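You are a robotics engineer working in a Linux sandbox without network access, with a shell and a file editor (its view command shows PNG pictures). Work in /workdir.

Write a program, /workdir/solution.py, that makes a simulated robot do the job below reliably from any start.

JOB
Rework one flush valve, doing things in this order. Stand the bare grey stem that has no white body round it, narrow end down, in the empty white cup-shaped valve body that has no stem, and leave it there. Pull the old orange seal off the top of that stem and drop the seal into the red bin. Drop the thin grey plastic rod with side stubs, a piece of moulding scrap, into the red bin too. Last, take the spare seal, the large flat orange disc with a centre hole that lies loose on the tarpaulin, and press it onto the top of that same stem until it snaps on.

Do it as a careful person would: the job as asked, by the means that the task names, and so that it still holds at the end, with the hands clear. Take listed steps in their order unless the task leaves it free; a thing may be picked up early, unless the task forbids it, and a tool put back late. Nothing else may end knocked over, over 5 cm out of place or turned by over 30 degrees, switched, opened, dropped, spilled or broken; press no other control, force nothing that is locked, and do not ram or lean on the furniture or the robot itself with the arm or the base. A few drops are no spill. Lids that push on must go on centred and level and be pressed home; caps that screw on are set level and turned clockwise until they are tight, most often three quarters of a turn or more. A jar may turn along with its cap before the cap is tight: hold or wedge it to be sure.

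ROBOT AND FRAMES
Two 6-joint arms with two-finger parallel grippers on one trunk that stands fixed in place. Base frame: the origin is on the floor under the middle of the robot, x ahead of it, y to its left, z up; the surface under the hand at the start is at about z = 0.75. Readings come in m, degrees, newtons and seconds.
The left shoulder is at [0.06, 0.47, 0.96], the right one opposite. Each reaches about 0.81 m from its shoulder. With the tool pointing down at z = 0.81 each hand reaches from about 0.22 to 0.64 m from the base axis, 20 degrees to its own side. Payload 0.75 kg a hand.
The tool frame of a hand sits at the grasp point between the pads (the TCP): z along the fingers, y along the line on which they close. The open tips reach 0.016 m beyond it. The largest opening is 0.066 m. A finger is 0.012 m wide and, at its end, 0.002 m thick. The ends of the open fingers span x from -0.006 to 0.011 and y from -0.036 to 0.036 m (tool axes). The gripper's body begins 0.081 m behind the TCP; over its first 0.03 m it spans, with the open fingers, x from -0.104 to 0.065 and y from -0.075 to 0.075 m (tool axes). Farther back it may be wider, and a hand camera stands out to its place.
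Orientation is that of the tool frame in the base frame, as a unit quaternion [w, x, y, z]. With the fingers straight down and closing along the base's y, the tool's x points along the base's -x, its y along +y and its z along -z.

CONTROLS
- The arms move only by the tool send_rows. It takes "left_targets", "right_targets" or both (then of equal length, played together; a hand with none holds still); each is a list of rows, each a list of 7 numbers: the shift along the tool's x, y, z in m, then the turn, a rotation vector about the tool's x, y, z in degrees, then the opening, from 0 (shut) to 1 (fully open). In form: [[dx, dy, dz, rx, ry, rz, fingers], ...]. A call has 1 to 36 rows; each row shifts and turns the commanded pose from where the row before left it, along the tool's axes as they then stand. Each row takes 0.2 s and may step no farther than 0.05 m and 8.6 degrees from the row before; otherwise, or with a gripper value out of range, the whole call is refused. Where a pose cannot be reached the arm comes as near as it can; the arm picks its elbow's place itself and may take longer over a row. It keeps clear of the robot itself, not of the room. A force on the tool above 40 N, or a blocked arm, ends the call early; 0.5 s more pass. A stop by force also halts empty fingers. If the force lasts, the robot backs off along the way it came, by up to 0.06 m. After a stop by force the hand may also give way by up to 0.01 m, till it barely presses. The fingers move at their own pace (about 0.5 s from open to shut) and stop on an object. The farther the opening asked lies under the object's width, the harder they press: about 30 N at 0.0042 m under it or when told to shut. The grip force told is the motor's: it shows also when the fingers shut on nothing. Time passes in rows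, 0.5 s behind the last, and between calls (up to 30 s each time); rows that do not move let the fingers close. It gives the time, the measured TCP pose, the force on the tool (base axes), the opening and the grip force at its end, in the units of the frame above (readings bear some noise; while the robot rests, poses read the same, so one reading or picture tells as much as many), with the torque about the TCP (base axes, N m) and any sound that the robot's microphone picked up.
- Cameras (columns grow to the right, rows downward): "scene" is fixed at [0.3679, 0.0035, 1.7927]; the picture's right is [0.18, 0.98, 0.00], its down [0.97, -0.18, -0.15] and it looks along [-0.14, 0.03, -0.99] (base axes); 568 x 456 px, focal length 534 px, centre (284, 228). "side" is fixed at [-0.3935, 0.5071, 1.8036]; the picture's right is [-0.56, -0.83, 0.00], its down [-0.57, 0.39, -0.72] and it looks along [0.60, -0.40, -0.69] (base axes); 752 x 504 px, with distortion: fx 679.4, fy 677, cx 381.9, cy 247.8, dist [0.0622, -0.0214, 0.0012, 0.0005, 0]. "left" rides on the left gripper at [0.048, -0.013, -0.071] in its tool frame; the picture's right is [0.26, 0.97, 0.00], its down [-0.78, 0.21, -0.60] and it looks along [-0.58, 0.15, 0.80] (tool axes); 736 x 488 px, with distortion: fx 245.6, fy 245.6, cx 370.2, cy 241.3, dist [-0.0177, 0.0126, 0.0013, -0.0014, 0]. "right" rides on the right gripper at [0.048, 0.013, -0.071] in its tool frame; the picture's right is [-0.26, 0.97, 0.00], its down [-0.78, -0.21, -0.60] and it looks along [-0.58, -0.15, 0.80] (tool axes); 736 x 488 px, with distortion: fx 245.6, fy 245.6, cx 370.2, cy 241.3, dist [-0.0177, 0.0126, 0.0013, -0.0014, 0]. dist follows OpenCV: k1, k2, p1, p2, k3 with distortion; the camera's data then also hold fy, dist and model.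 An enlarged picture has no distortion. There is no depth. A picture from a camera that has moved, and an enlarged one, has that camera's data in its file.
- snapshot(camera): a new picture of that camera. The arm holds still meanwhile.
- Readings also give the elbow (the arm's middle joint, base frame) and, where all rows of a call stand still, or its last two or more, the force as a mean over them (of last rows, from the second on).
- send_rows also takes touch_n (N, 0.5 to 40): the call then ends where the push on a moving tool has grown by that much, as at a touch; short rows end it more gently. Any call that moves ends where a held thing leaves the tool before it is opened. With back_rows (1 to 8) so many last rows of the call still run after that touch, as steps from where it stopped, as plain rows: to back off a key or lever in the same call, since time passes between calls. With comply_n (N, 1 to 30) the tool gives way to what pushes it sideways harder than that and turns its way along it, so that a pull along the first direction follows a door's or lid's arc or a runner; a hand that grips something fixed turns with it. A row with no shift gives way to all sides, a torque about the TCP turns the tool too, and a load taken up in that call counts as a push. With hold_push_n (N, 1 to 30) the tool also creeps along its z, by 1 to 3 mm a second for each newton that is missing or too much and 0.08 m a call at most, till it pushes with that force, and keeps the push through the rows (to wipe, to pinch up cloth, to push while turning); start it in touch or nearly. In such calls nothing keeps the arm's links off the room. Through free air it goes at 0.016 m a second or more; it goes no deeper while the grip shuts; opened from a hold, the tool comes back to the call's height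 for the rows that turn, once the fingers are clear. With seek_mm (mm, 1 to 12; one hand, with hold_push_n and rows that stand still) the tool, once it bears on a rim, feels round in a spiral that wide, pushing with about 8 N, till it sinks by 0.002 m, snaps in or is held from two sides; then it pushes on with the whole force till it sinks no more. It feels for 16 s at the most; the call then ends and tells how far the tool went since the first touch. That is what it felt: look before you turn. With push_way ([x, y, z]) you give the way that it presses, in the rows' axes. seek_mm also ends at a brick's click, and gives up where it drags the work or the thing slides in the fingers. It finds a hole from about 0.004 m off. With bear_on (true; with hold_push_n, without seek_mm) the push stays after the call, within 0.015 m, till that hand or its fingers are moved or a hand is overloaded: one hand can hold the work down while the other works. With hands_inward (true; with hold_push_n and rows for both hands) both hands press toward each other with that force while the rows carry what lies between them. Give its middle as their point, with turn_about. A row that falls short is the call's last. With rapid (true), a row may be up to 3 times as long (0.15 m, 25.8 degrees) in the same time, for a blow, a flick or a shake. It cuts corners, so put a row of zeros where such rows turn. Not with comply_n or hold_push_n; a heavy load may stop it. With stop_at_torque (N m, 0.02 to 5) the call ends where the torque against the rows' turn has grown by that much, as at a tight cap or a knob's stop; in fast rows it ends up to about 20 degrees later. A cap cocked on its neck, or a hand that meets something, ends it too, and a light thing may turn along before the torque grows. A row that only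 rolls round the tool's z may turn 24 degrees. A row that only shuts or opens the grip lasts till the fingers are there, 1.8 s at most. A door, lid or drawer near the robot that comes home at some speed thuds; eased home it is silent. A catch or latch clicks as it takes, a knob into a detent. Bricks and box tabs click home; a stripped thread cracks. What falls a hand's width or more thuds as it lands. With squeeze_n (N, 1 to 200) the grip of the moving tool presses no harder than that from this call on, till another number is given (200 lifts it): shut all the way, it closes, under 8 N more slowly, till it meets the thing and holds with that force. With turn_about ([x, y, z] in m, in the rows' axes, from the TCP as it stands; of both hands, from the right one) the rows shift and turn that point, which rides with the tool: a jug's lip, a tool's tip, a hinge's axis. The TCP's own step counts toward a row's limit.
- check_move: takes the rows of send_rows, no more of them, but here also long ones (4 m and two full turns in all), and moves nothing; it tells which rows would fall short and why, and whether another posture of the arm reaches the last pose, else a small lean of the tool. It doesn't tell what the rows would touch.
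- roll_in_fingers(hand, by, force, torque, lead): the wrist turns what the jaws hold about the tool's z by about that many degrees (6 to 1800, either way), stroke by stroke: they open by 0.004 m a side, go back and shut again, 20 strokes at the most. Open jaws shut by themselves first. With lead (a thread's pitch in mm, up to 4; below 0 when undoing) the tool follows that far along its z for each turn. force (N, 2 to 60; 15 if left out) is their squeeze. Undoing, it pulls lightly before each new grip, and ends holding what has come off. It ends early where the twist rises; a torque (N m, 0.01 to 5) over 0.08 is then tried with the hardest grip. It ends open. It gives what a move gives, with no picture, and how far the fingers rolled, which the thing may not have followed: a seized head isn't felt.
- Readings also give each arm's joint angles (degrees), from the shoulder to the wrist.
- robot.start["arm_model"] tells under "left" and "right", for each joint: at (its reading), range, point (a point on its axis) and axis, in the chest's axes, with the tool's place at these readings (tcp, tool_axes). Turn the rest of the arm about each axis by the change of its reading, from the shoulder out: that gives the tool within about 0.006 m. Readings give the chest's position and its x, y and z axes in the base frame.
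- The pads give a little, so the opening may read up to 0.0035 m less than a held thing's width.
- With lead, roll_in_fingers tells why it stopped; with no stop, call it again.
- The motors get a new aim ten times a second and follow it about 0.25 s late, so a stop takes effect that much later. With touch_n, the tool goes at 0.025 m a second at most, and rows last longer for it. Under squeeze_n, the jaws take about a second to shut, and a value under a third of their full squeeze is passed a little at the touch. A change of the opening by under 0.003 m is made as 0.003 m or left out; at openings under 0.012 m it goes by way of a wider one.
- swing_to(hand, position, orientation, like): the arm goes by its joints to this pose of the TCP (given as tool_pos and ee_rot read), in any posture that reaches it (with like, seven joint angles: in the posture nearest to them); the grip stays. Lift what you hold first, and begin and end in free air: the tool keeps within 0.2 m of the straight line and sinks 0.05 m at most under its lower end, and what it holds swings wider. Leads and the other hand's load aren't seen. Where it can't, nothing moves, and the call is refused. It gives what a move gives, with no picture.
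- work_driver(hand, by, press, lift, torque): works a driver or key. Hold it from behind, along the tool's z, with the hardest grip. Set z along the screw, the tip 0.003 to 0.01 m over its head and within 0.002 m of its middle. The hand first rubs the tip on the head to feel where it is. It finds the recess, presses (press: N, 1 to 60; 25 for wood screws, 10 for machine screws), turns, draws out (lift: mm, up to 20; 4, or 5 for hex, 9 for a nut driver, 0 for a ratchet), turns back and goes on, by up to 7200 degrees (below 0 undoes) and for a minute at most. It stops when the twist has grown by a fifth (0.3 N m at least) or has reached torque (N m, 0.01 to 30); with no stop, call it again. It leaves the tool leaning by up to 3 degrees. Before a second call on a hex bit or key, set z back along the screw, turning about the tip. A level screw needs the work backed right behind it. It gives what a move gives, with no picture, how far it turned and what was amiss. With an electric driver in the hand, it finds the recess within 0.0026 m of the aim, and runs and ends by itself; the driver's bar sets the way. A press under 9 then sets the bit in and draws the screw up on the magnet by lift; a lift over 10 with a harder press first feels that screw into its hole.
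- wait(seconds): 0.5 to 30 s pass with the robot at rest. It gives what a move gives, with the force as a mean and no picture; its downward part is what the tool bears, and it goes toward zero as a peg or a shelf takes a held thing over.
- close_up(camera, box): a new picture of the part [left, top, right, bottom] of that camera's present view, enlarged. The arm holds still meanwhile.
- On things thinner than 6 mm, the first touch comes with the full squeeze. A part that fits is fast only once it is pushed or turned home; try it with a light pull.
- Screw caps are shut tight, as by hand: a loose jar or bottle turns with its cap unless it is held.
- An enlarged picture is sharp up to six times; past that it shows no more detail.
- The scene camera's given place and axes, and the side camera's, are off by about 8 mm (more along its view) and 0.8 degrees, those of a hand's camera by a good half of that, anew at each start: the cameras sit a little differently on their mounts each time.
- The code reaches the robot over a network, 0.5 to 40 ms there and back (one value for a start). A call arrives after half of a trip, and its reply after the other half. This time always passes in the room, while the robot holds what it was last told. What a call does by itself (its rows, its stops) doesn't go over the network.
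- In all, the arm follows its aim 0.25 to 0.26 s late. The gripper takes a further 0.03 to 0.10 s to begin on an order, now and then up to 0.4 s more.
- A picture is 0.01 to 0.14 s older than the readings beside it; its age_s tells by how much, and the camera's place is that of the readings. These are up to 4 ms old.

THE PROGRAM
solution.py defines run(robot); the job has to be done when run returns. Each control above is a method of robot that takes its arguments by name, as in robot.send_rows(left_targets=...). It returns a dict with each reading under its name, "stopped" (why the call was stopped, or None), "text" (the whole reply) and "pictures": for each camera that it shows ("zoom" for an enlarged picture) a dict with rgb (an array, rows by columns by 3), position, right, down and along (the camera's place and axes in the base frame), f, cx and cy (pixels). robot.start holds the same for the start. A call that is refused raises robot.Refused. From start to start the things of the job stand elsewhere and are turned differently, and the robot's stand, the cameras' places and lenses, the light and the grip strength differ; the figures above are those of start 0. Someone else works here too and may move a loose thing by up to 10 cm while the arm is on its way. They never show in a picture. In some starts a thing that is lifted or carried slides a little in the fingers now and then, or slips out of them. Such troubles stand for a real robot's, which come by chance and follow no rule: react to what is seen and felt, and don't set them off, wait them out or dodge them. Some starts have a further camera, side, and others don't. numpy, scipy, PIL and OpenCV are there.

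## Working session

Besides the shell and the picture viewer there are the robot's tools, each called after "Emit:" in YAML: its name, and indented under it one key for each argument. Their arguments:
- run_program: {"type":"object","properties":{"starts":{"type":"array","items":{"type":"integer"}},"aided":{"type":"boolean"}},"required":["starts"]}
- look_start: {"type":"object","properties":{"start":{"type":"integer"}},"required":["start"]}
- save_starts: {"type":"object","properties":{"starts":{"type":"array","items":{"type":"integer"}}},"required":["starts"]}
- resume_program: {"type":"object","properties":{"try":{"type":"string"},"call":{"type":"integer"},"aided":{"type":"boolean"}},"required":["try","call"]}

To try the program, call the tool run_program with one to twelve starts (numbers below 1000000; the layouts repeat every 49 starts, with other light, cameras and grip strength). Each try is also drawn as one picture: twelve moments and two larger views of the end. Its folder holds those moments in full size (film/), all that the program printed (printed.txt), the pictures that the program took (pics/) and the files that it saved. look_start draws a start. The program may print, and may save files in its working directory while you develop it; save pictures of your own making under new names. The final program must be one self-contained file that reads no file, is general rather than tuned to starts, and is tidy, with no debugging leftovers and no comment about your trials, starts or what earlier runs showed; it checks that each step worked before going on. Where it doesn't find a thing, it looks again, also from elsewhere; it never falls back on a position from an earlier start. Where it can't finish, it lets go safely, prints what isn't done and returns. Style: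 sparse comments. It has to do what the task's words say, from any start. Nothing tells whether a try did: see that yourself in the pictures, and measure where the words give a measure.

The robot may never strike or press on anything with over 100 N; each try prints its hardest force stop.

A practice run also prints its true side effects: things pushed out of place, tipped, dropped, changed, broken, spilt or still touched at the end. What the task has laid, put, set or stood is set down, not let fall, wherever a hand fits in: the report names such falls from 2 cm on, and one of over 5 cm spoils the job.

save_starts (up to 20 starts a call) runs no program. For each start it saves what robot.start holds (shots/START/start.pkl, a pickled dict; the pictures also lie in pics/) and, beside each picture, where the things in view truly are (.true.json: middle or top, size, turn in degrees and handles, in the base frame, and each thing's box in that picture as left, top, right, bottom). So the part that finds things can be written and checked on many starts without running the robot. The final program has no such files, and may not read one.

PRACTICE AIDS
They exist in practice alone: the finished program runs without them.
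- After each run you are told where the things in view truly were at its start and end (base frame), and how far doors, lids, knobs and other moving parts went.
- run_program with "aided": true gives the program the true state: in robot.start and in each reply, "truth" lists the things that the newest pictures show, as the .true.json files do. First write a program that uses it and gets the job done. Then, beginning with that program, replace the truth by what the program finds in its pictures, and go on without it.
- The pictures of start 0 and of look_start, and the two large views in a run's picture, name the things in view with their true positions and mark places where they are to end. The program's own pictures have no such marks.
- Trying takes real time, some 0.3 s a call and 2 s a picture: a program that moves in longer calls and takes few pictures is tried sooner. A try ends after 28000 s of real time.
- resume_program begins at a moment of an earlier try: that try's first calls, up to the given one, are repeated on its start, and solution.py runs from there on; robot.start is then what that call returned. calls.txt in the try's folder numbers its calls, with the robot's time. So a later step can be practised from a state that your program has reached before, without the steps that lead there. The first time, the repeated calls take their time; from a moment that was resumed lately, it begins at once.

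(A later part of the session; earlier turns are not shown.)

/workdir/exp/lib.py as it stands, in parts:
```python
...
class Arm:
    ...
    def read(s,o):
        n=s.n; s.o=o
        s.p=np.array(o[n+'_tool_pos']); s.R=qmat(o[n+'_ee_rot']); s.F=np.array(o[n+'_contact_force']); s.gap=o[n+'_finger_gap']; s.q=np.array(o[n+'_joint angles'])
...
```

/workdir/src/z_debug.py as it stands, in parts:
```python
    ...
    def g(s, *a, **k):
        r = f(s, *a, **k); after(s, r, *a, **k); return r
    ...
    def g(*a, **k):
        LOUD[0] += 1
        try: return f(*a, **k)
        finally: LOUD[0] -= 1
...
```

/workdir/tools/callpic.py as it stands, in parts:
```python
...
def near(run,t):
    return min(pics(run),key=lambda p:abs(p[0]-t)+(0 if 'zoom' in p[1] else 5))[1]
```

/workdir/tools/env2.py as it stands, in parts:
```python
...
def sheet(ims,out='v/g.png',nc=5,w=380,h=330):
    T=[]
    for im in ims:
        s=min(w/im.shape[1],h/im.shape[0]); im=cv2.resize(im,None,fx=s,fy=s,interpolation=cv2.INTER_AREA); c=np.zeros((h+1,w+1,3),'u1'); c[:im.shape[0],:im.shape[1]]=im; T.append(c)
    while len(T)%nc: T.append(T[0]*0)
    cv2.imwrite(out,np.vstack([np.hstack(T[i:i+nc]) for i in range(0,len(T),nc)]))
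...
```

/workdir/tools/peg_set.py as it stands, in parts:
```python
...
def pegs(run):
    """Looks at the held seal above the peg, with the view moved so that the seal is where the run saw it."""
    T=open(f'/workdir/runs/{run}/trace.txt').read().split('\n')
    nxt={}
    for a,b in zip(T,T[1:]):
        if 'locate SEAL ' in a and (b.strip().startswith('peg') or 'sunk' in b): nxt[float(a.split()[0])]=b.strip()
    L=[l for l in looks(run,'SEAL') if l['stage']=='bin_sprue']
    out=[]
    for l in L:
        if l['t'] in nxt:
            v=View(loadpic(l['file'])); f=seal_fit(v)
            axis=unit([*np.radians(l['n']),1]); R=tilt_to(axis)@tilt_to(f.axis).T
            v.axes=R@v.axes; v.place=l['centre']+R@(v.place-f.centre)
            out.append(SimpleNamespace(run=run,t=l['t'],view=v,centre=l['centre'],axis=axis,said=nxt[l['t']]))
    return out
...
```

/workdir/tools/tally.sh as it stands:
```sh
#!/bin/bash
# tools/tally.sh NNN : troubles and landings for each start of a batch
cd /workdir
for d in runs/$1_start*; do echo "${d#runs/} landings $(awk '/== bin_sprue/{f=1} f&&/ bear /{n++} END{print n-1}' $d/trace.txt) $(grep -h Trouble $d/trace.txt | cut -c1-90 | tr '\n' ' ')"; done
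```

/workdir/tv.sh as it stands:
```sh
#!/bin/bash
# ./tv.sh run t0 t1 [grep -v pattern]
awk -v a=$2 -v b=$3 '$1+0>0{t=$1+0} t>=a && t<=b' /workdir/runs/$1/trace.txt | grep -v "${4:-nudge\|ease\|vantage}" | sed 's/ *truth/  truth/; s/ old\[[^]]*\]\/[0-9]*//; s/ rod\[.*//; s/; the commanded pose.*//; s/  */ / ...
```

Emit:
run_program:
  starts: [1200,1218,1231,1233,1234,1235,1236,1237,1238,1239,1240,1241]

```text
start 1200: the program ran to its end; ended at 402 s after 459 calls; force stops 0; side effects: none; picture: runs/074_start1200/film.png
truly, at the start (base frame, m): pull-out valve stem middle [0.48, 0.13, 0.869], turned -90.0 degrees; take-apart flush valve middle [0.4, 0.27, 0.809], turned -90.0 degrees; orange seal middle [0.48, 0.13, 0.985], turned -90.0 degrees; reject bin middle [0.37, -0.12, 0.812], turned 0.0 degrees; plastic sprue middle [0.407, 0.114, 0.753], turned 97.0 degrees; spare seal middle [0.55, 0.25, 0.752], turned -90.0 degrees; rubber washer middle [0.557, -0.086, 0.778], turned 122.0 degrees; rubber washer middle [0.577, -0.063, 0.79], turned 25.0 degrees; rubber washer middle [0.564, -0.092, 0.778], turned 87.0 degrees; rubber washer middle [0.571, -0.102, 0.779], turned 82.0 degrees; rubber washer middle [0.588, -0.054, 0.789], turned 144.0 degrees; rubber washer middle [0.577, -0.11, 0.779], turned -179.0 degrees; rubber washer middle [0.586, -0.123, 0.778], turned -121.0 degrees
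truly, at the end (base frame, m): pull-out valve stem middle [0.404, 0.273, 0.869], turned -81.0 degrees; take-apart flush valve middle [0.403, 0.274, 0.809], turned -93.0 degrees; orange seal middle [0.355, -0.094, 0.756], turned -97.0 degrees; reject bin middle [0.37, -0.12, 0.812], turned 0.0 degrees; plastic sprue middle [0.316, -0.142, 0.757], turned -64.0 degrees; spare seal middle [0.404, 0.273, 0.985], turned -19.0 degrees; finished flush valve middle [0.478, 0.677, 0.809], turned -170.0 degrees; valve stem middle [0.473, 0.671, 0.807], slid to 0.0015 (shut 0.0, open -0.032)
truly, parts that move: valve stem slides from 0 (shut) to -32 (open) mm: 1.5 at the start, 0.4 to 1.5 on the way, 1.5 at the end
Done.
Done.

start 1218: the program ran to its end; ended at 413 s after 483 calls; force stops 0; side effects: none; picture: runs/074_start1218/film.png
truly, at the start (base frame, m): pull-out valve stem middle [0.43, 0.08, 0.869], turned -90.0 degrees; take-apart flush valve middle [0.35, 0.22, 0.809], turned -90.0 degrees; orange seal middle [0.43, 0.08, 0.985], turned -90.0 degrees; reject bin middle [0.32, -0.17, 0.812], turned 0.0 degrees; plastic sprue middle [0.339, 0.13, 0.753], turned -143.0 degrees; spare seal middle [0.5, 0.2, 0.752], turned -90.0 degrees; rubber washer middle [0.527, -0.113, 0.79], turned 25.0 degrees; rubber washer middle [0.507, -0.136, 0.778], turned 122.0 degrees; rubber washer middle [0.514, -0.142, 0.778], turned 87.0 degrees; rubber washer middle [0.538, -0.104, 0.789], turned 144.0 degrees; rubber washer middle [0.521, -0.152, 0.779], turned 82.0 degrees; rubber washer middle [0.527, -0.16, 0.779], turned -179.0 degrees; rubber washer middle [0.536, -0.173, 0.778], turned -121.0 degrees; rubber washer middle [0.589, -0.134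, 0.806], turned -51.0 degrees; rubber washer middle [0.548, -0.183, 0.776], turned -64.0 degrees; rubber washer middle [0.562, -0.139, 0.774], turned -118.0 degrees
truly, at the end (base frame, m): pull-out valve stem middle [0.358, 0.222, 0.869], turned -84.0 degrees; take-apart flush valve middle [0.357, 0.221, 0.809], turned -95.0 degrees; orange seal middle [0.31, -0.12, 0.756], turned -106.0 degrees; reject bin middle [0.32, -0.17, 0.812], turned 0.0 degrees; plastic sprue middle [0.303, -0.115, 0.761], turned 112.0 degrees; spare seal middle [0.358, 0.222, 0.985], turned -175.0 degrees; finished flush valve middle [0.428, 0.627, 0.809], turned -170.0 degrees; valve stem middle [0.423, 0.621, 0.807], slid to 0.0015 (shut 0.0, open -0.032); rubber washer middle [0.43, 0.744, 0.87], turned -111.0 degrees; valve base middle [0.433, 0.743, 0.872], turned -111.0 degrees; valve base middle [0.482, 0.698, 0.837], turned -170.0 degrees; rubber washer middle [0.48, 0.695, 0.836], turned -170.0 degrees; valve base middle [0.547, -0.347, 0.784], turned 131.0 degrees
truly, parts that move: valve stem slides from 0 (shut) to -32 (open) mm: 1.5 at the start, 0.4 to 1.5 on the way, 1.5 at the end
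Done.
Done.

start 1231: the program ran to its end; ended at 504 s after 534 calls; force stops 0; side effects: none; picture: runs/074_start1231/film.png
truly, at the start (base frame, m): pull-out valve stem middle [0.43, 0.08, 0.869], turned -90.0 degrees; take-apart flush valve middle [0.35, 0.22, 0.809], turned -90.0 degrees; orange seal middle [0.43, 0.08, 0.985], turned -90.0 degrees; reject bin middle [0.32, -0.17, 0.812], turned 0.0 degrees; plastic sprue middle [0.343, 0.084, 0.753], turned 146.0 degrees; rubber washer middle [0.527, -0.113, 0.79], turned 25.0 degrees; rubber washer middle [0.507, -0.136, 0.778], turned 122.0 degrees; rubber washer middle [0.538, -0.104, 0.789], turned 144.0 degrees; rubber washer middle [0.514, -0.142, 0.778], turned 87.0 degrees; rubber washer middle [0.521, -0.152, 0.779], turned 82.0 degrees; rubber washer middle [0.527, -0.16, 0.779], turned -179.0 degrees; rubber washer middle [0.536, -0.173, 0.778], turned -121.0 degrees; rubber washer middle [0.589, -0.134, 0.806], turned -51.0 degrees; rubber washer middle [0.562, -0.139, 0.774], turned -118.0 degrees; spare seal middle [0.5, 0.2, 0.752], turned -90.0 degrees; rubber washer middle [0.548, -0.183, 0.776], turned -64.0 degrees
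truly, at the end (base frame, m): pull-out valve stem middle [0.348, 0.225, 0.869], turned -84.0 degrees; take-apart flush valve middle [0.348, 0.224, 0.809], turned -98.0 degrees; orange seal middle [0.303, -0.123, 0.756], turned -109.0 degrees; reject bin middle [0.32, -0.17, 0.812], turned 0.0 degrees; plastic sprue middle [0.304, -0.119, 0.761], turned 104.0 degrees; valve base middle [0.547, -0.347, 0.784], turned 131.0 degrees
truly, parts that move: valve stem slides from 0 (shut) to -32 (open) mm: 1.5 at the start, -2.3 to 1.5 on the way, 1.5 at the end
Trouble: the left arm was stopped: stopped in row 1 (left hand): the held thing left the tool; the commanded pose is now the measured one.
Trouble: the spare can't be found.
Trouble: the spare can't be found.
Trouble: the spare can't be found.
Trouble: the spare can't be found.
Trouble: the spare can't be found.
Trouble: the spare can't be found.
Trouble: the spare can't be found.
Trouble: the spare can't be found.
Trouble: the spare can't be found.
Trouble: the spare can't be found.
Trouble: the spare can't be found.
Not done: pressing the spare seal on.
Not done: pressing the spare seal on.

start 1233: the program ran to its end; ended at 503 s after 575 calls; force stops 0; side effects: none; picture: runs/074_start1233/film.png
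truly, at the start (base frame, m): pull-out valve stem middle [0.53, 0.08, 0.869], turned -90.0 degrees; take-apart flush valve middle [0.45, 0.22, 0.809], turned -90.0 degrees; orange seal middle [0.53, 0.08, 0.985], turned -90.0 degrees; reject bin middle [0.42, -0.17, 0.812], turned 0.0 degrees; plastic sprue middle [0.378, 0.021, 0.753], turned -100.0 degrees
truly, at the end (base frame, m): pull-out valve stem middle [0.445, 0.216, 0.869], turned -82.0 degrees; take-apart flush valve middle [0.445, 0.216, 0.809], turned -93.0 degrees; orange seal middle [0.399, -0.191, 0.756], turned -102.0 degrees; reject bin middle [0.42, -0.17, 0.812], turned 0.0 degrees; plastic sprue middle [0.449, -0.141, 0.757], turned -84.0 degrees; spare seal middle [0.445, 0.216, 0.985], turned -101.0 degrees; finished flush valve middle [0.528, 0.627, 0.809], turned -170.0 degrees; valve stem middle [0.523, 0.621, 0.807], slid to 0.0015 (shut 0.0, open -0.032)
truly, parts that move: valve stem slides from 0 (shut) to -32 (open) mm: 1.5 at the start, 0.4 to 1.5 on the way, 1.5 at the end
Done.
Done.

start 1234: the program ran to its end; ended at 389 s after 454 calls; force stops 0; side effects: none; picture: runs/074_start1234/film.png
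truly, at the start (base frame, m): pull-out valve stem middle [0.43, 0.08, 0.869], turned -90.0 degrees; take-apart flush valve middle [0.35, 0.22, 0.809], turned -90.0 degrees; orange seal middle [0.43, 0.08, 0.985], turned -90.0 degrees; reject bin middle [0.32, -0.17, 0.812], turned 0.0 degrees; plastic sprue middle [0.237, 0.098, 0.753], turned -73.0 degrees; spare seal middle [0.5, 0.2, 0.752], turned -90.0 degrees; rubber washer middle [0.527, -0.113, 0.79], turned 25.0 degrees; rubber washer middle [0.507, -0.136, 0.778], turned 122.0 degrees; rubber washer middle [0.538, -0.104, 0.789], turned 144.0 degrees; rubber washer middle [0.514, -0.142, 0.778], turned 87.0 degrees; rubber washer middle [0.521, -0.152, 0.779], turned 82.0 degrees; rubber washer middle [0.527, -0.16, 0.779], turned -179.0 degrees; rubber washer middle [0.536, -0.173, 0.778], turned -121.0 degrees; rubber washer middle [0.589, -0.134, 0.806], turned -51.0 degrees; rubber washer middle [0.562, -0.139, 0.774], turned -118.0 degrees; rubber washer middle [0.548, -0.183, 0.776], turned -64.0 degrees
truly, at the end (base frame, m): pull-out valve stem middle [0.346, 0.223, 0.869], turned -84.0 degrees; take-apart flush valve middle [0.346, 0.222, 0.809], turned -96.0 degrees; orange seal middle [0.305, -0.133, 0.756], turned -109.0 degrees; reject bin middle [0.32, -0.17, 0.813], turned 0.0 degrees; plastic sprue middle [0.357, -0.244, 0.757], turned -70.0 degrees; spare seal middle [0.346, 0.223, 0.985], turned -128.0 degrees; finished flush valve middle [0.428, 0.627, 0.809], turned -170.0 degrees; valve stem middle [0.423, 0.621, 0.807], slid to 0.0015 (shut 0.0, open -0.032); rubber washer middle [0.43, 0.744, 0.87], turned -111.0 degrees; valve base middle [0.433, 0.743, 0.872], turned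 -111.0 degrees; valve base middle [0.482, 0.698, 0.837], turned -170.0 degrees; valve base middle [0.547, -0.347, 0.784], turned 131.0 degrees
truly, parts that move: valve stem slides from 0 (shut) to -32 (open) mm: 1.5 at the start, 0.4 to 1.5 on the way, 1.5 at the end
Done.
Done.

start 1235: the program ran to its end; ended at 444 s after 515 calls; force stops 0; side effects: none; picture: runs/074_start1235/film.png
truly, at the start (base frame, m): pull-out valve stem middle [0.48, 0.13, 0.869], turned -90.0 degrees; take-apart flush valve middle [0.4, 0.27, 0.809], turned -90.0 degrees; orange seal middle [0.48, 0.13, 0.985], turned -90.0 degrees; reject bin middle [0.37, -0.12, 0.812], turned 0.0 degrees; plastic sprue middle [0.341, 0.186, 0.753], turned 13.0 degrees; spare seal middle [0.55, 0.25, 0.752], turned -90.0 degrees; rubber washer middle [0.557, -0.086, 0.778], turned 122.0 degrees; rubber washer middle [0.577, -0.063, 0.79], turned 25.0 degrees; rubber washer middle [0.564, -0.092, 0.778], turned 87.0 degrees; rubber washer middle [0.588, -0.054, 0.789], turned 144.0 degrees; rubber washer middle [0.571, -0.102, 0.779], turned 82.0 degrees; rubber washer middle [0.577, -0.11, 0.779], turned -179.0 degrees; rubber washer middle [0.586, -0.123, 0.778], turned -121.0 degrees
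truly, at the end (base frame, m): pull-out valve stem middle [0.406, 0.269, 0.869], turned -81.0 degrees; take-apart flush valve middle [0.405, 0.269, 0.809], turned -93.0 degrees; orange seal middle [0.358, -0.101, 0.756], turned -94.0 degrees; reject bin middle [0.37, -0.12, 0.812], turned 0.0 degrees; plastic sprue middle [0.339, -0.123, 0.761], turned 121.0 degrees; spare seal middle [0.406, 0.269, 0.985], turned -21.0 degrees; finished flush valve middle [0.478, 0.677, 0.809], turned -170.0 degrees; valve stem middle [0.473, 0.671, 0.807], slid to 0.0015 (shut 0.0, open -0.032)
truly, parts that move: valve stem slides from 0 (shut) to -32 (open) mm: 1.5 at the start, 0.4 to 1.5 on the way, 1.5 at the end
Done.
Done.

start 1236: the program ran to its end; ended at 1536 s after 1983 calls; force stops 0; side effects: open valve was pushed out of place; spare seal is still touched; picture: runs/074_start1236/film.png
truly, at the start (base frame, m): pull-out valve stem middle [0.43, 0.08, 0.869], turned -90.0 degrees; take-apart flush valve middle [0.35, 0.22, 0.809], turned -90.0 degrees; orange seal middle [0.43, 0.08, 0.985], turned -90.0 degrees; reject bin middle [0.32, -0.17, 0.812], turned 0.0 degrees; plastic sprue middle [0.363, 0.109, 0.753], turned -80.0 degrees; rubber washer middle [0.527, -0.113, 0.79], turned 25.0 degrees; rubber washer middle [0.507, -0.136, 0.778], turned 122.0 degrees; rubber washer middle [0.538, -0.105, 0.789], turned 144.0 degrees; spare seal middle [0.5, 0.2, 0.752], turned -90.0 degrees; rubber washer middle [0.514, -0.142, 0.778], turned 87.0 degrees; rubber washer middle [0.521, -0.152, 0.779], turned 82.0 degrees; rubber washer middle [0.527, -0.161, 0.779], turned -179.0 degrees; rubber washer middle [0.536, -0.173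, 0.778], turned -121.0 degrees; rubber washer middle [0.589, -0.134, 0.806], turned -51.0 degrees; rubber washer middle [0.562, -0.139, 0.774], turned -118.0 degrees; rubber washer middle [0.548, -0.183, 0.776], turned -64.0 degrees
truly, at the end (base frame, m): pull-out valve stem middle [0.307, 0.337, 0.781], turned -163.0 degrees; take-apart flush valve middle [0.314, 0.319, 0.785], turned -157.0 degrees; orange seal middle [0.316, -0.14, 0.756], turned -107.0 degrees; reject bin middle [0.32, -0.17, 0.812], turned 0.0 degrees; plastic sprue middle [0.326, -0.177, 0.76], turned -65.0 degrees; spare seal middle [0.342, 0.222, 0.957], turned -89.0 degrees; rubber washer middle [0.538, -0.105, 0.789], turned 144.0 degrees; rubber washer middle [0.527, -0.113, 0.79], turned 25.0 degrees; valve base middle [0.622, 0.484, 0.785], turned 17.0 degrees; rubber washer middle [0.507, -0.136, 0.778], turned 122.0 degrees; finished flush valve middle [0.428, 0.627, 0.809], turned -170.0 degrees; rubber washer middle [0.514, -0.142, 0.778], turned 87.0 degrees; rubber washer middle [0.562, -0.101, 0.753], turned -99.0 degrees; valve base middle [0.547, -0.347, 0.784], turned 131.0 degrees; valve stem middle [0.423, 0.621, 0.807], slid to 0.0015 (shut 0.0, open -0.032); rubber washer middle [0.521, -0.152, 0.779], turned 82.0 degrees
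truly, parts that move: valve stem slides from 0 (shut) to -32 (open) mm: 1.5 at the start, 0.4 to 1.5 on the way, 1.5 at the end
s felt under the hand.
Trouble: nothing was felt under the hand.
Trouble: nothing was felt under the hand.
Trouble: nothing was felt under the hand.
Trouble: nothing was felt under the hand.
Trouble: nothing was felt under the hand.
Trouble: nothing was felt under the hand.
Trouble: nothing was felt under the hand.
Trouble: nothing was felt under the hand.
Trouble: nothing was felt under the hand.
Trouble: nothing was felt under the hand.
Trouble: nothing was felt under the hand.
Trouble: nothing was felt under the hand.
Trouble: nothing was felt under the hand.
Trouble: nothing was felt under the hand.
Trouble: nothing was felt under the hand.
Trouble: nothing was felt under the hand.
Trouble: nothing was felt under the hand.
Trouble: nothing was felt under the hand.
Not done: pressing the spare seal on; taking the hands away.
Not done: pressing the spare seal on; taking the hands away.

start 1237: the program ran to its end; ended at 330 s after 342 calls; force stops 0; side effects: none; picture: runs/074_start1237/film.png
truly, at the start (base frame, m): pull-out valve stem middle [0.48, 0.03, 0.869], turned -90.0 degrees; take-apart flush valve middle [0.4, 0.17, 0.809], turned -90.0 degrees; orange seal middle [0.48, 0.03, 0.985], turned -90.0 degrees; reject bin middle [0.37, -0.22, 0.812], turned 0.0 degrees; plastic sprue middle [0.264, 0.009, 0.753], turned 133.0 degrees; rubber washer middle [0.557, -0.186, 0.778], turned 122.0 degrees; rubber washer middle [0.577, -0.163, 0.79], turned 25.0 degrees; rubber washer middle [0.564, -0.192, 0.778], turned 87.0 degrees; rubber washer middle [0.588, -0.154, 0.789], turned 144.0 degrees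; spare seal middle [0.55, 0.15, 0.752], turned -90.0 degrees; rubber washer middle [0.571, -0.202, 0.779], turned 82.0 degrees; rubber washer middle [0.577, -0.21, 0.779], turned -179.0 degrees
truly, at the end (base frame, m): pull-out valve stem middle [0.399, 0.171, 0.869], turned -85.0 degrees; take-apart flush valve middle [0.399, 0.171, 0.809], turned -91.0 degrees; orange seal middle [0.357, -0.233, 0.756], turned -111.0 degrees; reject bin middle [0.37, -0.22, 0.812], turned 0.0 degrees; plastic sprue middle [0.308, -0.241, 0.757], turned -82.0 degrees; spare seal middle [0.399, 0.171, 0.985], turned -53.0 degrees; finished flush valve middle [0.478, 0.577, 0.809], turned -170.0 degrees; valve stem middle [0.473, 0.571, 0.807], slid to 0.0015 (shut 0.0, open -0.032); rubber washer middle [0.48, 0.694, 0.87], turned -111.0 degrees; valve base middle [0.483, 0.693, 0.872], turned -111.0 degrees; valve base middle [0.532, 0.648, 0.837], turned -170.0 degrees; valve stem middle [0.398, 0.735, 0.827], slid to -0.0023 (shut 0.0, open -0.032); finished flush valve middle [0.408, 0.731, 0.832], turned -111.0 degrees
truly, parts that move: valve stem slides from 0 (shut) to -32 (open) mm: 1.5 at the start, -2.3 to 1.5 on the way, -2.3 at the end
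Done.
Done.

start 1238: the program ran to its end; ended at 380 s after 440 calls; force stops 0; side effects: none; picture: runs/074_start1238/film.png
truly, at the start (base frame, m): pull-out valve stem middle [0.43, 0.13, 0.869], turned -90.0 degrees; take-apart flush valve middle [0.35, 0.27, 0.809], turned -90.0 degrees; orange seal middle [0.43, 0.13, 0.985], turned -90.0 degrees; reject bin middle [0.32, -0.12, 0.812], turned 0.0 degrees; plastic sprue middle [0.237, 0.094, 0.753], turned -14.0 degrees; spare seal middle [0.5, 0.25, 0.752], turned -90.0 degrees; torn rubber washer middle [0.622, 0.538, 0.786], turned 17.0 degrees; valve base middle [0.622, 0.534, 0.785], turned 17.0 degrees; finished flush valve middle [0.428, 0.677, 0.809], turned -170.0 degrees; valve stem middle [0.423, 0.671, 0.807], slid to 0.0015 (shut 0.0, open -0.032)
truly, at the end (base frame, m): pull-out valve stem middle [0.35, 0.278, 0.869], turned -82.0 degrees; take-apart flush valve middle [0.35, 0.277, 0.809], turned -93.0 degrees; orange seal middle [0.307, -0.078, 0.756], turned -103.0 degrees; reject bin middle [0.32, -0.12, 0.812], turned 0.0 degrees; plastic sprue middle [0.292, -0.095, 0.761], turned 117.0 degrees; spare seal middle [0.35, 0.278, 0.985], turned -142.0 degrees; finished flush valve middle [0.428, 0.677, 0.809], turned -170.0 degrees; valve stem middle [0.423, 0.671, 0.807], slid to 0.0015 (shut 0.0, open -0.032)
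truly, parts that move: valve stem slides from 0 (shut) to -32 (open) mm: 1.5 at the start, 0.4 to 1.5 on the way, 1.5 at the end
Done.
Done.

start 1239: the program ran to its end; ended at 397 s after 456 calls; force stops 0; side effects: none; picture: runs/074_start1239/film.png
truly, at the start (base frame, m): pull-out valve stem middle [0.43, 0.13, 0.869], turned -90.0 degrees; take-apart flush valve middle [0.35, 0.27, 0.809], turned -90.0 degrees; orange seal middle [0.43, 0.13, 0.985], turned -90.0 degrees; reject bin middle [0.32, -0.12, 0.812], turned 0.0 degrees; plastic sprue middle [0.259, 0.163, 0.753], turned 50.0 degrees
truly, at the end (base frame, m): pull-out valve stem middle [0.349, 0.271, 0.869], turned -82.0 degrees; take-apart flush valve middle [0.349, 0.271, 0.809], turned -93.0 degrees; orange seal middle [0.322, -0.092, 0.756], turned -104.0 degrees; reject bin middle [0.32, -0.12, 0.813], turned 0.0 degrees; plastic sprue middle [0.319, -0.091, 0.761], turned 121.0 degrees; spare seal middle [0.349, 0.271, 0.985], turned -129.0 degrees; finished flush valve middle [0.428, 0.677, 0.809], turned -170.0 degrees; valve stem middle [0.423, 0.671, 0.807], slid to 0.0015 (shut 0.0, open -0.032)
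truly, parts that move: valve stem slides from 0 (shut) to -32 (open) mm: 1.5 at the start, 0.4 to 1.5 on the way, 1.5 at the end
Done.
Done.

start 1240: the program ran to its end; ended at 383 s after 444 calls; force stops 0; side effects: none; picture: runs/074_start1240/film.png
truly, at the start (base frame, m): pull-out valve stem middle [0.43, 0.08, 0.869], turned -90.0 degrees; take-apart flush valve middle [0.35, 0.22, 0.809], turned -90.0 degrees; orange seal middle [0.43, 0.08, 0.985], turned -90.0 degrees; reject bin middle [0.32, -0.17, 0.812], turned 0.0 degrees; plastic sprue middle [0.328, 0.126, 0.753], turned 7.0 degrees; rubber washer middle [0.507, -0.136, 0.778], turned 122.0 degrees; rubber washer middle [0.527, -0.113, 0.79], turned 25.0 degrees; spare seal middle [0.5, 0.2, 0.752], turned -90.0 degrees; rubber washer middle [0.514, -0.142, 0.778], turned 87.0 degrees; rubber washer middle [0.538, -0.105, 0.789], turned 144.0 degrees; rubber washer middle [0.521, -0.152, 0.779], turned 82.0 degrees; rubber washer middle [0.527, -0.161, 0.779], turned -179.0 degrees; rubber washer middle [0.536, -0.173, 0.778], turned -121.0 degrees; rubber washer middle [0.589, -0.134, 0.806], turned -51.0 degrees; rubber washer middle [0.548, -0.183, 0.776], turned -64.0 degrees; rubber washer middle [0.562, -0.139, 0.774], turned -118.0 degrees
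truly, at the end (base frame, m): pull-out valve stem middle [0.349, 0.223, 0.869], turned -83.0 degrees; take-apart flush valve middle [0.349, 0.223, 0.809], turned -93.0 degrees; orange seal middle [0.292, -0.142, 0.756], turned -107.0 degrees; reject bin middle [0.32, -0.17, 0.813], turned 0.0 degrees; plastic sprue middle [0.294, -0.133, 0.761], turned -74.0 degrees; spare seal middle [0.349, 0.223, 0.985], turned -159.0 degrees; finished flush valve middle [0.428, 0.627, 0.809], turned -170.0 degrees; valve stem middle [0.423, 0.621, 0.807], slid to 0.0015 (shut 0.0, open -0.032); rubber washer middle [0.43, 0.744, 0.87], turned -111.0 degrees; valve base middle [0.433, 0.742, 0.872], turned -111.0 degrees; valve base middle [0.482, 0.697, 0.837], turned -170.0 degrees; rubber washer middle [0.48, 0.694, 0.836], turned -170.0 degrees; valve base middle [0.547, -0.347, 0.784], turned 131.0 degrees
truly, parts that move: valve stem slides from 0 (shut) to -32 (open) mm: 1.5 at the start, 0.4 to 1.5 on the way, 1.5 at the end
Done.
Done.

start 1241: the program ran to its end; ended at 643 s after 727 calls; force stops 0; side effects: spare seal was dropped, not set down; picture: runs/074_start1241/film.png
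truly, at the start (base frame, m): pull-out valve stem middle [0.53, 0.08, 0.869], turned -90.0 degrees; take-apart flush valve middle [0.45, 0.22, 0.809], turned -90.0 degrees; orange seal middle [0.53, 0.08, 0.985], turned -90.0 degrees; reject bin middle [0.42, -0.17, 0.812], turned 0.0 degrees; plastic sprue middle [0.394, 0.119, 0.753], turned -121.0 degrees; spare seal middle [0.6, 0.2, 0.752], turned -90.0 degrees
truly, at the end (base frame, m): pull-out valve stem middle [0.45, 0.216, 0.869], turned -80.0 degrees; take-apart flush valve middle [0.45, 0.216, 0.809], turned -92.0 degrees; orange seal middle [0.398, -0.14, 0.756], turned -102.0 degrees; reject bin middle [0.42, -0.17, 0.812], turned 0.0 degrees; plastic sprue middle [0.378, -0.176, 0.757], turned -47.0 degrees; spare seal middle [0.45, 0.216, 0.985], turned 141.0 degrees; finished flush valve middle [0.528, 0.627, 0.809], turned -170.0 degrees; valve stem middle [0.523, 0.621, 0.807], slid to 0.0015 (shut 0.0, open -0.032)
truly, parts that move: valve stem slides from 0 (shut) to -32 (open) mm: 1.5 at the start, 0.4 to 1.5 on the way, 1.5 at the end
Trouble: the left arm was stopped: stopped in row 4 (left hand): the held thing left the tool; the commanded pose is now the measured one.
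Trouble: the left arm was stopped: stopped in row 5 (left hand): the held thing left the tool; the commanded pose is now the measured one.
Done.
Done.
```

```bash
cd /workdir; tools/tally.sh 074 | cut -c1-60; awk '/== bin_sprue/{f=1} f' runs/074_start1236/trace.txt | grep -v "vantage" | sed 's/  */ /g' | awk '/FLANGE/{g=1} g' | head -64 | cut -c1-135
```

```text
074_start1200 landings 1 
074_start1218 landings 3 
074_start1231 landings 0 Trouble: the left arm was stopped: 
074_start1233 landings 4 
074_start1234 landings 1 
074_start1235 landings 2 
074_start1236 landings 32 Trouble: the spare seal does not s
074_start1237 landings 1 
074_start1238 landings 1 
074_start1239 landings 1 
074_start1240 landings 2 
074_start1241 landings 7 Trouble: the left arm was stopped: 
 346.1 L locate FLANGE [0.3449 0.2172 0.9643] d [-7.1 2.4 0.7] n [-1.7 -0.6] fit 0.92
 346.1 L locate SEAL [0.4149 0.2529 1.0605] d [ 0.1 -0.1 0.1] n [2.7 3.4] fit 0.93
 352.9 L track [0.3562 0.157 1.0289] err [ 0.2 -0.9 1.5] off [ 1.5 -3. -20.2] F [-2.6 3. 2.7]
 352.9 L locate FLANGE NONE [0.3449 0.2172 0.9643]
 352.9 L locate FLANGE [0.3497 0.2158 0.9599] d [ 4.9 -1.5 -4.4] n [0. 0.] fit 0.56
 356.8 L track [0.3802 0.2094 1.0165] err [0.6 1.3 0.1] off [ 0.8 0.4 -3.5] F [ 15.6 -14.1 4.9]
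 356.8 L locate FLANGE [0.3479 0.2165 0.9636] d [-1.9 0.7 3.8] n [0. 0.] fit 0.71
 359.6 L track [0.3483 0.2157 1.0118] err [-0.9 0.9 0.3] off [-0.8 -0.2 -5.1] F [ 14.2 -11.9 4.6]
 359.6 L locate SEAL [0.3465 0.2177 0.9975] d [-0. -0. 0.] n [-0.2 0.2] fit 0.93
 peg [ 3. -1.3 -9.1]
 363.4 L track [0.35 0.2156 1.0093] err [ 0.4 0.1 -0.3] off [ 3.2 -2.7 -14.6] F [-11.4 12.2 -6.4]
 363.4 L locate SEAL [0.3495 0.2168 0.9944] d [-0. 0. 0.] n [-0.2 0.1] fit 0.93
 peg [-1. -0.8 -6. ]
 367.3 L bear at [ 1.1 -1.6 -1.5] free 4 F [ 9.2 -9.6 16.2] off [ -0.5 2. -19.3]
 367.3 L locate SEAL [0.3492 0.2148 0.9891] d [ 0. -0. -0.] n [-0.1 0. ] fit 0.93
 peg [-0. 1.7 -2.2]
 368.2 L ease [0.3492 0.2152 1.0038] F [ 1.4 -3.2 1.2]
 370.3 L track [0.349 0.216 1.0102] err [-0.7 -0.9 -1.3] off [ 1.7 -1.8 -1.9] F [-0.3 1.4 -9.3]
 370.3 L locate SEAL [0.3472 0.2164 0.9943] d [ 0. 0. -0.] n [ 0.3 -0.5] fit 0.91
 peg [ 2.1 -0.8 -7.4]
 382.0 L track [0.3499 0.2154 1.0077] err [-0.5 -0.6 -0.3] off [ 0.9 1.3 -14.6] F [-0.1 0.2 1.4]
 382.0 L locate SEAL [0.3475 0.2167 0.9926] d [-1. 0.8 -0.2] n [-0.1 0.1] fit 0.90
 peg [ 1.3 -0.7 -5.8]
 386.5 L bear at [ 1. -1. 0.4] free 4 F [ 5.6 -4.4 16.2] off [ 0.5 1.1 -23.5]
 386.5 L locate SEAL [0.3495 0.2161 0.9894] d [ 0. 0. -0.] n [-0.7 0.1] fit 0.89
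 peg [-0.3 1.5 -2.2]
 387.4 L ease [0.3499 0.2155 1.0042] F [-7.5 8.3 1.5]
 388.8 L track [0.3502 0.2156 1.0108] err [0.1 0.6 1. ] off [ 3.7 -1.2 -13.9] F [-12.7 10.6 -6.3]
 388.8 L locate SEAL [0.3483 0.2182 0.997 ] d [0. 0. 0.] n [ 0.4 -0.3] fit 0.89
 peg [ 0.3 -2.1 -9.8]
 393.3 L track [0.3499 0.2157 1.0083] err [-0.2 0.5 -1.1] off [ 2.4 -1.2 -5.1] F [-4.4 5. -9.1]
 393.3 L locate SEAL [0.3477 0.2182 0.9924] d [ 0. 0. -0.] n [ 0.2 -0.4] fit 0.89
 peg [ 1.5 -1.9 -5.2]
 397.8 L bear at [ 0.9 -0.2 0.1] free 4 F [11.7 -9.1 13.1] off [ -0.9 1.1 -14.3]
 397.8 L locate SEAL [0.3497 0.2174 0.9895] d [-0. -0. 0.] n [-0.7 0.7] fit 0.90
 peg [-0.7 -1.4 -2.2]
 398.7 L ease [0.3503 0.2167 1.0046] F [ 3.6 -2.4 -0.8]
 401.5 L track [0.3503 0.2154 1.0109] err [ 0.3 -1. 0.6] off [ 2.4 -1.9 -15.8] F [-7.3 7.9 -1.9]
 401.5 L locate SEAL [0.3487 0.2163 0.9967] d [ 0. 0. -0.] n [-0.1 0.2] fit 0.89
 peg [ 0.6 -0.3 -9.4]
 413.2 L track [0.3504 0.215 1.0084] err [0.4 0.2 0.4] off [ 2.8 -2.4 -8.9] F [-1.6 1.3 -2.1]
 413.2 L locate SEAL [0.3488 0.2171 0.994 ] d [-0. -0. 0.] n [ 0.1 -0.2] fit 0.88
 peg [ 0.3 -1.1 -6.7]
 416.2 L bear at [-0.5 -0.3 -0.1] free 4 F [ 11.9 -11.7 11.3] off [ 1.3 1. -12.3]
 416.2 L locate SEAL [0.3478 0.2166 0.9894] d [-0. 0. -0.] n [-0.2 0.3] fit 0.89
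 peg [-0.1 1.5 -2.2]
 417.1 L ease [0.3487 0.2163 1.0043] F [-0.5 0.6 -3.2]
 422.1 L track [0.3501 0.2156 1.0107] err [ 0.7 0.2 -0.3] off [ 0.4 0.7 -15.1] F [ 3.1 -3.4 4.3]
 422.1 L locate SEAL [0.3489 0.2177 0.9956] d [ 0. -0. 0.] n [-0.3 0.2] fit 0.89
 peg [-0.2 -1.7 -8.5]
 426.6 L track [0.3498 0.2155 1.0082] err [ 0.2 0.2 -0.8] off [ 4. -1.3 -12.4] F [-11.2 9.9 -5.8]
 426.6 L locate SEAL [0.348 0.2176 0.9926] d [0. 0. 0.] n [ 0.2 -0.1] fit 0.90
 peg [ 1. -1.8 -5.5]
 429.7 L bear at [ 2. -1.5 0.1] free 4 F [ 7.9 -7.2 13.6] off [ 0. 1.1 -17.3]
 429.7 L locate SEAL [0.3503 0.2158 0.9895] d [-0. -0. -0.] n [-0.5 0.4] fit 0.90
 peg [-0.6 -0.4 -2.2]
 430.6 L ease [0.35 0.2162 1.0046] F [-5.9 5.9 -2.9]
 432.1 L track [0.3498 0.2153 1.0108] err [-0.8 0.3 0.9] off [ 3.3 -3.4 -10.2] F [-6.9 7.3 -4.9]
 432.1 L locate SEAL [0.347 0.2176 0.9969] d [0. 0. 0.] n [ 0.4 -0.3] fit 0.88
 peg [ 3. -1.3 -9.7]
 434.4 L track [0.3507 0.2157 1.0082] err [ 0.1 -0.5 -1.1] off [ 1.9 -0. -12.9] F [ 7.1 -6.7 5.8]
 434.4 L locate SEAL [0.3489 0.2171 0.9923] d [-0. -0. -0.] n [-0.2 0. ] fit 0.89
 peg [ 0.2 -1. -5.1]
 436.7 L bear at [ 1.5 -0.9 0.3] free 5.8 F [ 9.8 -10.3 14.9] off [ 0.1 0.6 -16.4]
```

```bash
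cd /workdir && awk '/== bin_sprue/{f=1} f' runs/074_start1236/trace.txt | grep "bear\|peg\|sunk\|TEXT\|Trouble\|recovered\|fingers\|let go" | sed 's/  */ /g; s/ off .*//; s/free [0-9.]* //; s/ F \[.*//' | tr '\n' ' ' | sed 's/\([0-9.]* L bear\)/\n\1/g' | cut -c1-200 | sed -n 7,28p; python3 - <<'E'
from tools.env2 import *
from tools.callpic import *
run='074_start1236'
ts=[float(l.split()[0]) for l in open(f'runs/{run}/trace.txt').read().split('== bin_sprue')[1].split('\n') if ' bear ' in l][1:21]
ims=[]
for t in ts:
    im=cv2.imread(near(run,t)); h,w=im.shape[:2]
    im=im[int(h*.38):int(h*.66), int(w*.39):int(w*.63)]
    im=cv2.resize(im,(200,176),interpolation=cv2.INTER_CUBIC); im=(255*(im/255.)**0.7).astype('u1')
    cv2.putText(im,f"{t}",(3,14),0,0.5,(255,255,255),1); ims.append(im)
sheet(ims,'v/g.png',nc=5,w=200,h=176)
E
```

```text
429.7 L bear at [ 2. -1.5 0.1]  peg [-0.6 -0.4 -2.2]  peg [ 3. -1.3 -9.7]  peg [ 0.2 -1. -5.1]  
436.7 L bear at [ 1.5 -0.9 0.3]  peg [-0.3 1.5 -2.2]  peg [-0.3 5.2 -7.4]  peg [ 1.2 -7. -6. ]  
456.7 L bear at [ 0.4 -0.9 -0. ]  peg [ 1.8 -6.5 -2.2]  peg [ 2.8 -1.3 -9.1]  peg [ 1.3 -1.4 -7.3]  
477.2 L bear at [ 0.1 -1.1 -0. ]  peg [-0.3 1.6 -2.2]  peg [ 1.8 -1.8 -10.2]  peg [ 2. -1.7 -6.7]  
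489.4 L bear at [-0.1 -0. -0. ]  peg [-0.3 1.5 -2.2]  peg [-0.2 6.3 -9.3]  peg None  
502.3 L bear at [ 0.1 -0.5 0.1]  peg [ 0.1 6. -2.2]  peg None  peg None  
511.5 L bear at [-0.3 -0.7 0.3]  peg None  peg None  peg None  
521.4 L bear at [ 1.1 -1.3 -0.4]  peg None  peg None  peg None  
539.2 L bear at [ 0.5 -0.7 0.1]  peg [-2.7 -6. -2.2]  peg [-0.3 -3.5 -9.8]  peg [ 8.4 -7.1 -6.9]  
549.8 L bear at [ 0.3 -0.7 -0.4]  peg [ 8.2 -6.9 -2.2]  peg [-0.1 6.1 -9.1]  peg [ 0.5 -8. -6.2]  
561.9 L bear at [ 0.5 -0.2 0.1]  peg [-1.2 6. -2.2]  peg None  peg None  
580.4 L bear at [ 1.6 -1.3 0.3]  peg None  peg None  peg None  
598.3 L bear at [-0.2 -0.8 -0.1]  peg None  peg [ 7. -0.2 -9.3]  peg None  
607.5 L bear at [ 0.8 -0.7 0.5]  peg None  peg None  peg None  
622.6 L bear at [ 0.4 -0.6 -0.2]  peg None  peg None  peg None  
637.0 L bear at [ 1.3 -1.3 -0.2]  peg None Trouble: the spare seal does not snap on.  639.6 L recovered at call 845 load spare  
658.1 L bear at [-0.8 -0.9 1.5]  662.5 L fingers 1.0 0.0658 [0.497 0.1987 0.7666]  
698.9 L bear at [ 0.2 -1.3 -0.1]  703.2 L fingers 0 0.0559 [0.4969 0.1979 0.7653]  719.5 TEXT call 929 heard: thud  719.5 TEXT call 929 stopped in row 5 (left hand): the held thing left the tool; the 
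748.0 L bear at [ 0.9 -0.3 0.3]  752.6 L fingers 0 0.0559 [0.436 0.2627 0.7659]  peg [-0.7 -3.5 -8.1]  peg [ 1.2 -0.5 -7.4]  
801.3 L bear at [ 0.6 0. -4.2]  sunk  sunk  sunk  810.0 L fingers 1 0.0658 [0.3517 0.2173 0.9937]  815.7 L let go  830.7 L fingers 0 0.0562 [0.3523 0.2219 0.9867]  
859.0 L bear at [-0.1 -0.1 -5.9]  875.8 L fingers 1.0 0.0655 [0.4829 0.3231 0.763 ] Trouble: the spare seal was upside down.  889.6 L fingers 1 0.0658 [0.4873 0.3007 1.0571]  889.6 L recovered at call
914.7 L bear at [-0.5 -0.9 -0.3]  919.2 L fingers 0 0.0564 [0.4867 0.3196 0.7659]  peg [ 4. -2.2 -7.4]  peg [ 0.5 -1. -7.2]  
```

View /workdir/v/g.png

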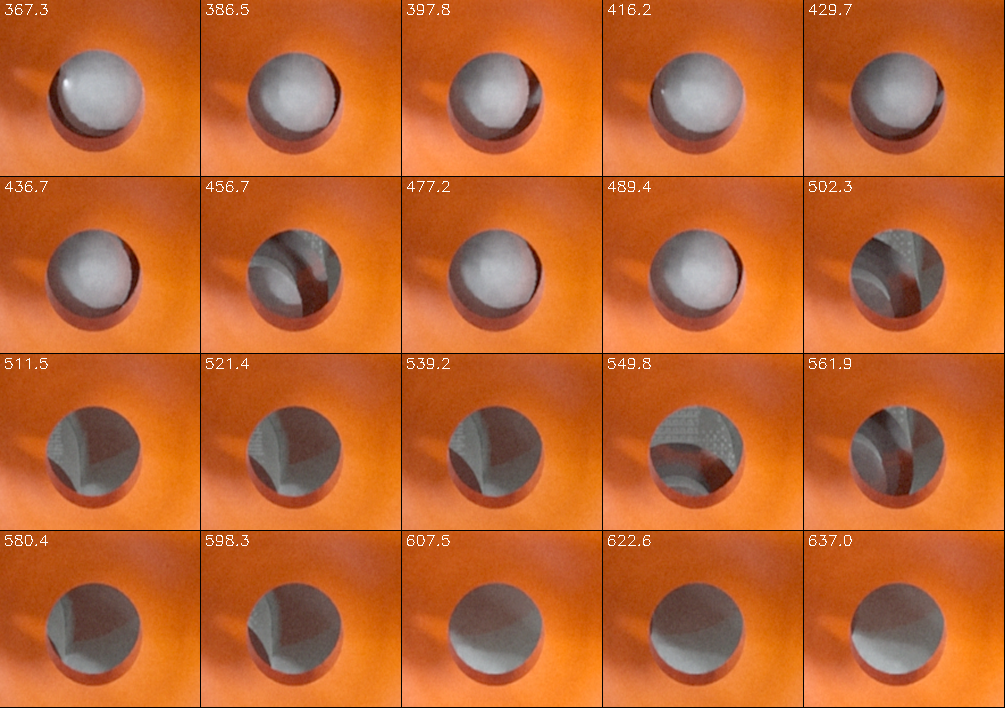

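```bash
cd /workdir && ./tv.sh 074_start1236 700 1010 "vantage\|ease\|nudge" | grep -v "track" | cut -c1-135 | head -90
```

```text
 703.2 L fingers 0 0.0559 [0.4969 0.1979 0.7653] F [ 0.3 -1. -0.1]
 719.5 TEXT call 929 heard: thud
 719.5 TEXT call 929 stopped in row 5 (left hand): the held thing left the tool
Trouble: the left arm was stopped: stopped in row 5 (left hand): the held thing left the tool
 721.2 L fingers 1 0.066 [0.4702 0.2621 1.0764] F [ 4.1 -1.9 2.2]
 721.2 L recovered at call 930 load None
 723.3 L glance spare[0.4368 0.2655 0.752 ]
 723.3 L grasp clear 0.018 cost 0.35 gap 0.066 z [-0.0422 -0.0762 -0.9962] y [-0.8748 0.4845 0. ] entry [ 0. 0. 273.9]
 734.8 L locate SPARE [0.4388 0.2587 0.7511] d [-1.9 -0.3 -0.9] n [-0. -0.9] fit 1.00
 739.4 L locate SPARE [0.4377 0.2598 0.7512] d [-1.1 1.1 0.1] n [-0.4 0.7] fit 1.00
 741.6 L locate SPARE [0.4376 0.2602 0.7514] d [-0.1 0.3 0.1] n [0. 0.1] fit 1.00
 748.0 L bear at [ 0.9 -0.3 0.3] free 6.5 F [-0.6 1.9 13.1] off [ -5. 1. -10.3]
 752.6 L fingers 0 0.0559 [0.436 0.2627 0.7659] F [-3.6 0.8 -0.5]
 768.1 L locate SEAL [0.4392 0.2605 1.0686] d [-2.8 1.2 -0.1] n [-1.6 0.1] fit 0.91
 772.4 L locate FLANGE [0.3458 0.2165 0.9645] d [-2.1 0. 0.9] n [-1.1 -1.1] fit 0.78
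 772.4 L locate SEAL [0.4105 0.2517 1.0561] d [ 0.1 -0.1 0. ] n [1.6 0.8] fit 0.91
 779.4 L locate FLANGE [0.3532 0.2169 0.9645] d [7.5 0.4 0. ] n [2.3 3.2] fit 0.80
 783.8 L locate FLANGE [0.3512 0.2202 0.9621] d [-2.1 3.3 -2.4] n [0. 0.] fit 0.72
 786.3 L locate SEAL [0.3511 0.221 0.995 ] d [-0. -0. 0.1] n [0.1 0. ] fit 0.90
 peg [-0.7 -3.5 -8.1]
 794.6 L locate SEAL [0.3495 0.2178 0.9943] d [-0. -0. 0.] n [ 0.1 -0.3] fit 0.90
 peg [ 1.2 -0.5 -7.4]
 801.3 L bear at [ 0.6 0. -4.2] free 4 F [ 6. -4.4 12. ] off [-2.4 -0.2 -6.1]
 801.3 L locate SEAL [0.351 0.2176 0.9849] d [-0. 0. -0.] n [-0.2 0.4] fit 0.91
 sunk
 sunk
 808.5 L locate SEAL [0.3509 0.2187 0.9851] d [-0. -0. 0.2] n [ 0.7 -1.5] fit 0.90
 sunk
 810.0 L fingers 1 0.0658 [0.3517 0.2173 0.9937] F [-3.4 4.9 0.8]
 810.0 L locate SEAL [0.3507 0.217 0.985 ] d [-0. -1.6 5.6] n [0. 0.] fit 0.64
 811.8 L locate SEAL [0.3507 0.2172 0.9848] d [ 0. 0.2 -0.1] n [0. 0.] fit 0.81
 815.7 L let go
 819.7 L locate SEAL [0.3504 0.2175 0.9804] d [-0.8 -2.7 -4.8] n [-0.3 -2.1] fit 1.00
 823.3 L locate SEAL [0.3488 0.218 0.9811] d [-1.6 0.5 0.8] n [-0.7 -0.2] fit 1.00
 826.2 L locate SEAL [0.3486 0.2184 0.9814] d [-0.1 0.4 0.3] n [-0.2 0.4] fit 1.00
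 830.7 L fingers 0 0.0562 [0.3523 0.2219 0.9867] F [ 0.9 -0.5 -0.8]
 834.6 L grasp clear 0.080 cost 5.01 gap 0.066 z [-0.1008 -0.7363 -0.6691] y [ 0.9907 -0.1357 0. ] entry [ 0. 0. 273.3]
 859.0 L bear at [-0.1 -0.1 -5.9] free 6.4 F [-8. 1.8 11.9] off [ -6. 0.9 -10.6]
 875.8 L fingers 1.0 0.0655 [0.4829 0.3231 0.763 ] F [ 8.2 1.6 -0.4]
Trouble: the spare seal was upside down.
 889.6 L fingers 1 0.0658 [0.4873 0.3007 1.0571] F [ 3.4 -2.5 -6.5]
 889.6 L recovered at call 1125 load None
 892.8 L glance spare[0.4903 0.3147 0.752 ]
 892.8 L grasp clear 0.057 cost 0.00 gap 0.066 z [ 0. 0. -1.] y [0.3298 0.944 0. ] entry [ 0. 0. 274.]
 901.0 L locate SPARE [0.4908 0.3185 0.7521] d [-2.8 0.2 0.1] n [ 1.7 -1.1] fit 1.00
 905.2 L locate SPARE [0.4875 0.32 0.7518] d [-3.3 1.5 -0.4] n [-1. 1.] fit 1.00
 907.5 L locate SPARE [0.4871 0.3199 0.7519] d [-0.3 -0.1 0.1] n [-0. 0.1] fit 1.00
 914.7 L bear at [-0.5 -0.9 -0.3] free 5.6 F [-7.9 0.4 14.5] off [ -4.1 3.3 -10.7]
 919.2 L fingers 0 0.0564 [0.4867 0.3196 0.7659] F [1.3 0.3 2. ]
 931.3 L locate SEAL [0.497 0.317 1.0769] d [ 1.4 -1. -0.3] n [-3.3 1.6] fit 0.93
 933.8 L locate FLANGE [0.3428 0.2166 0.9651] d [-8.4 -3.5 3. ] n [-2.3 -1.1] fit 0.82
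 933.8 L locate SEAL [0.4067 0.2495 1.0486] d [ 0. -0. -0.] n [3. 0.4] fit 0.92
 939.5 L locate FLANGE NONE [0.3428 0.2166 0.9651]
 939.5 L locate FLANGE [0.3469 0.2144 0.961 ] d [ 4.1 -2.2 -4.1] n [0. 0.] fit 0.52
 943.0 L locate FLANGE [0.3462 0.2153 0.963 ] d [-0.7 0.9 2. ] n [0. 0.] fit 0.42
 945.5 L locate SEAL [0.3422 0.218 0.9951] d [-2.7 2.6 -1.3] n [ 1.7 -1.8] fit 0.89
 peg [ 4. -2.2 -7.4]
 947.1 L locate SEAL [0.3458 0.2163 0.995 ] d [-0. 0. -0.] n [ 0.3 -0.2] fit 0.90
 peg [ 0.5 -1. -7.2]
 953.2 L bear at [-0. -0.4 0.4] free 4.5 F [ 5.6 -5.7 10.7] off [-1.3 0.9 -4.7]
 953.2 L locate SEAL [0.3459 0.2152 0.9905] d [-0. 0. 0.] n [-0.4 0.6] fit 0.90
 peg [-0.2 1.5 -2.2]
 955.5 L locate SEAL [0.3465 0.2164 0.9969] d [-0. -0. -0.] n [ 0.1 -0.2] fit 0.89
 peg [ 0.3 5.8 -8.7]
 966.5 L locate SEAL [0.3459 0.2231 0.9944] d [0. 0. 0.] n [0.2 0.2] fit 0.89
 peg [ 1.7 -6.8 -6.1]
 969.5 L bear at [ 0.9 -1.5 -0. ] free 4 F [ 5.5 -6.2 14. ] off [-2.1 1.3 -7. ]
 969.5 L locate SEAL [0.3474 0.2216 0.9904] d [ 0. 0. -0.] n [-0.3 0.5] fit 0.90
 peg [ 1.2 -6.1 -2.2]
 971.9 L locate SEAL [0.3476 0.216 0.9966] d [-0. -0. 0.] n [ 0.3 -0.2] fit 0.90
 peg [ 1. -1. -8.4]
 978.5 L locate SEAL [0.3484 0.2158 0.9937] d [ 0. -0. -0.] n [-0. -0.1] fit 0.89
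 peg [ 0. 3.8 -5.5]
 981.5 L bear at [ 0.5 -1.1 -0.5] free 5.1 F [ 9.8 -10.4 12.4] off [-3.3 0.8 -2.7]
 981.5 L locate SEAL [0.3487 0.2148 0.99 ] d [-0. 0. 0.] n [-0.5 0.5] fit 0.90
 peg [ 0. 1.5 -2.2]
 986.1 L locate SEAL [0.349 0.2159 0.9961] d [-0. -0. 0.] n [-0.3 0.3] fit 0.90
 peg [ 0. -0.3 -8.4]
 987.0 L locate SEAL [0.3482 0.2167 0.9942] d [-0. 0. -0.] n [-0.1 0.1] fit 0.89
 peg [ 0.2 -1.3 -6.4]
 991.5 L bear at [0.7 0. 0.3] free 6.1 F [ 3.3 -2.3 14.1] off [-3.1 -0.1 -9.9]
 991.5 L locate SEAL [0.3487 0.2169 0.9903] d [-0. -0. 0.] n [-0.5 -0. ] fit 0.89
 peg [-0.2 1.6 -2.2]
 993.9 L locate SEAL [0.3472 0.2174 0.9967] d [ 0. 0. -0.] n [ 0.4 -0.2] fit 0.90
 peg [-0.7 5.6 -8.7]
 998.3 L locate SEAL [0.3454 0.2244 0.9948] d [0. 0. 0.] n [-0. 0.1] fit 0.90
 peg [ 2.1 -8.2 -6.8]
1007.8 L bear at [ 0.4 -0.2 0.1] free 4 F [-6.1 5.2 11. ] off [ -1.4 -0.5 -12.7]
1007.8 L locate SEAL [0.3463 0.2242 0.9904] d [ 0. -0. 0.] n [-0.2 0.4] fit 0.88
 peg [ 1.7 -8. -2.2]
```

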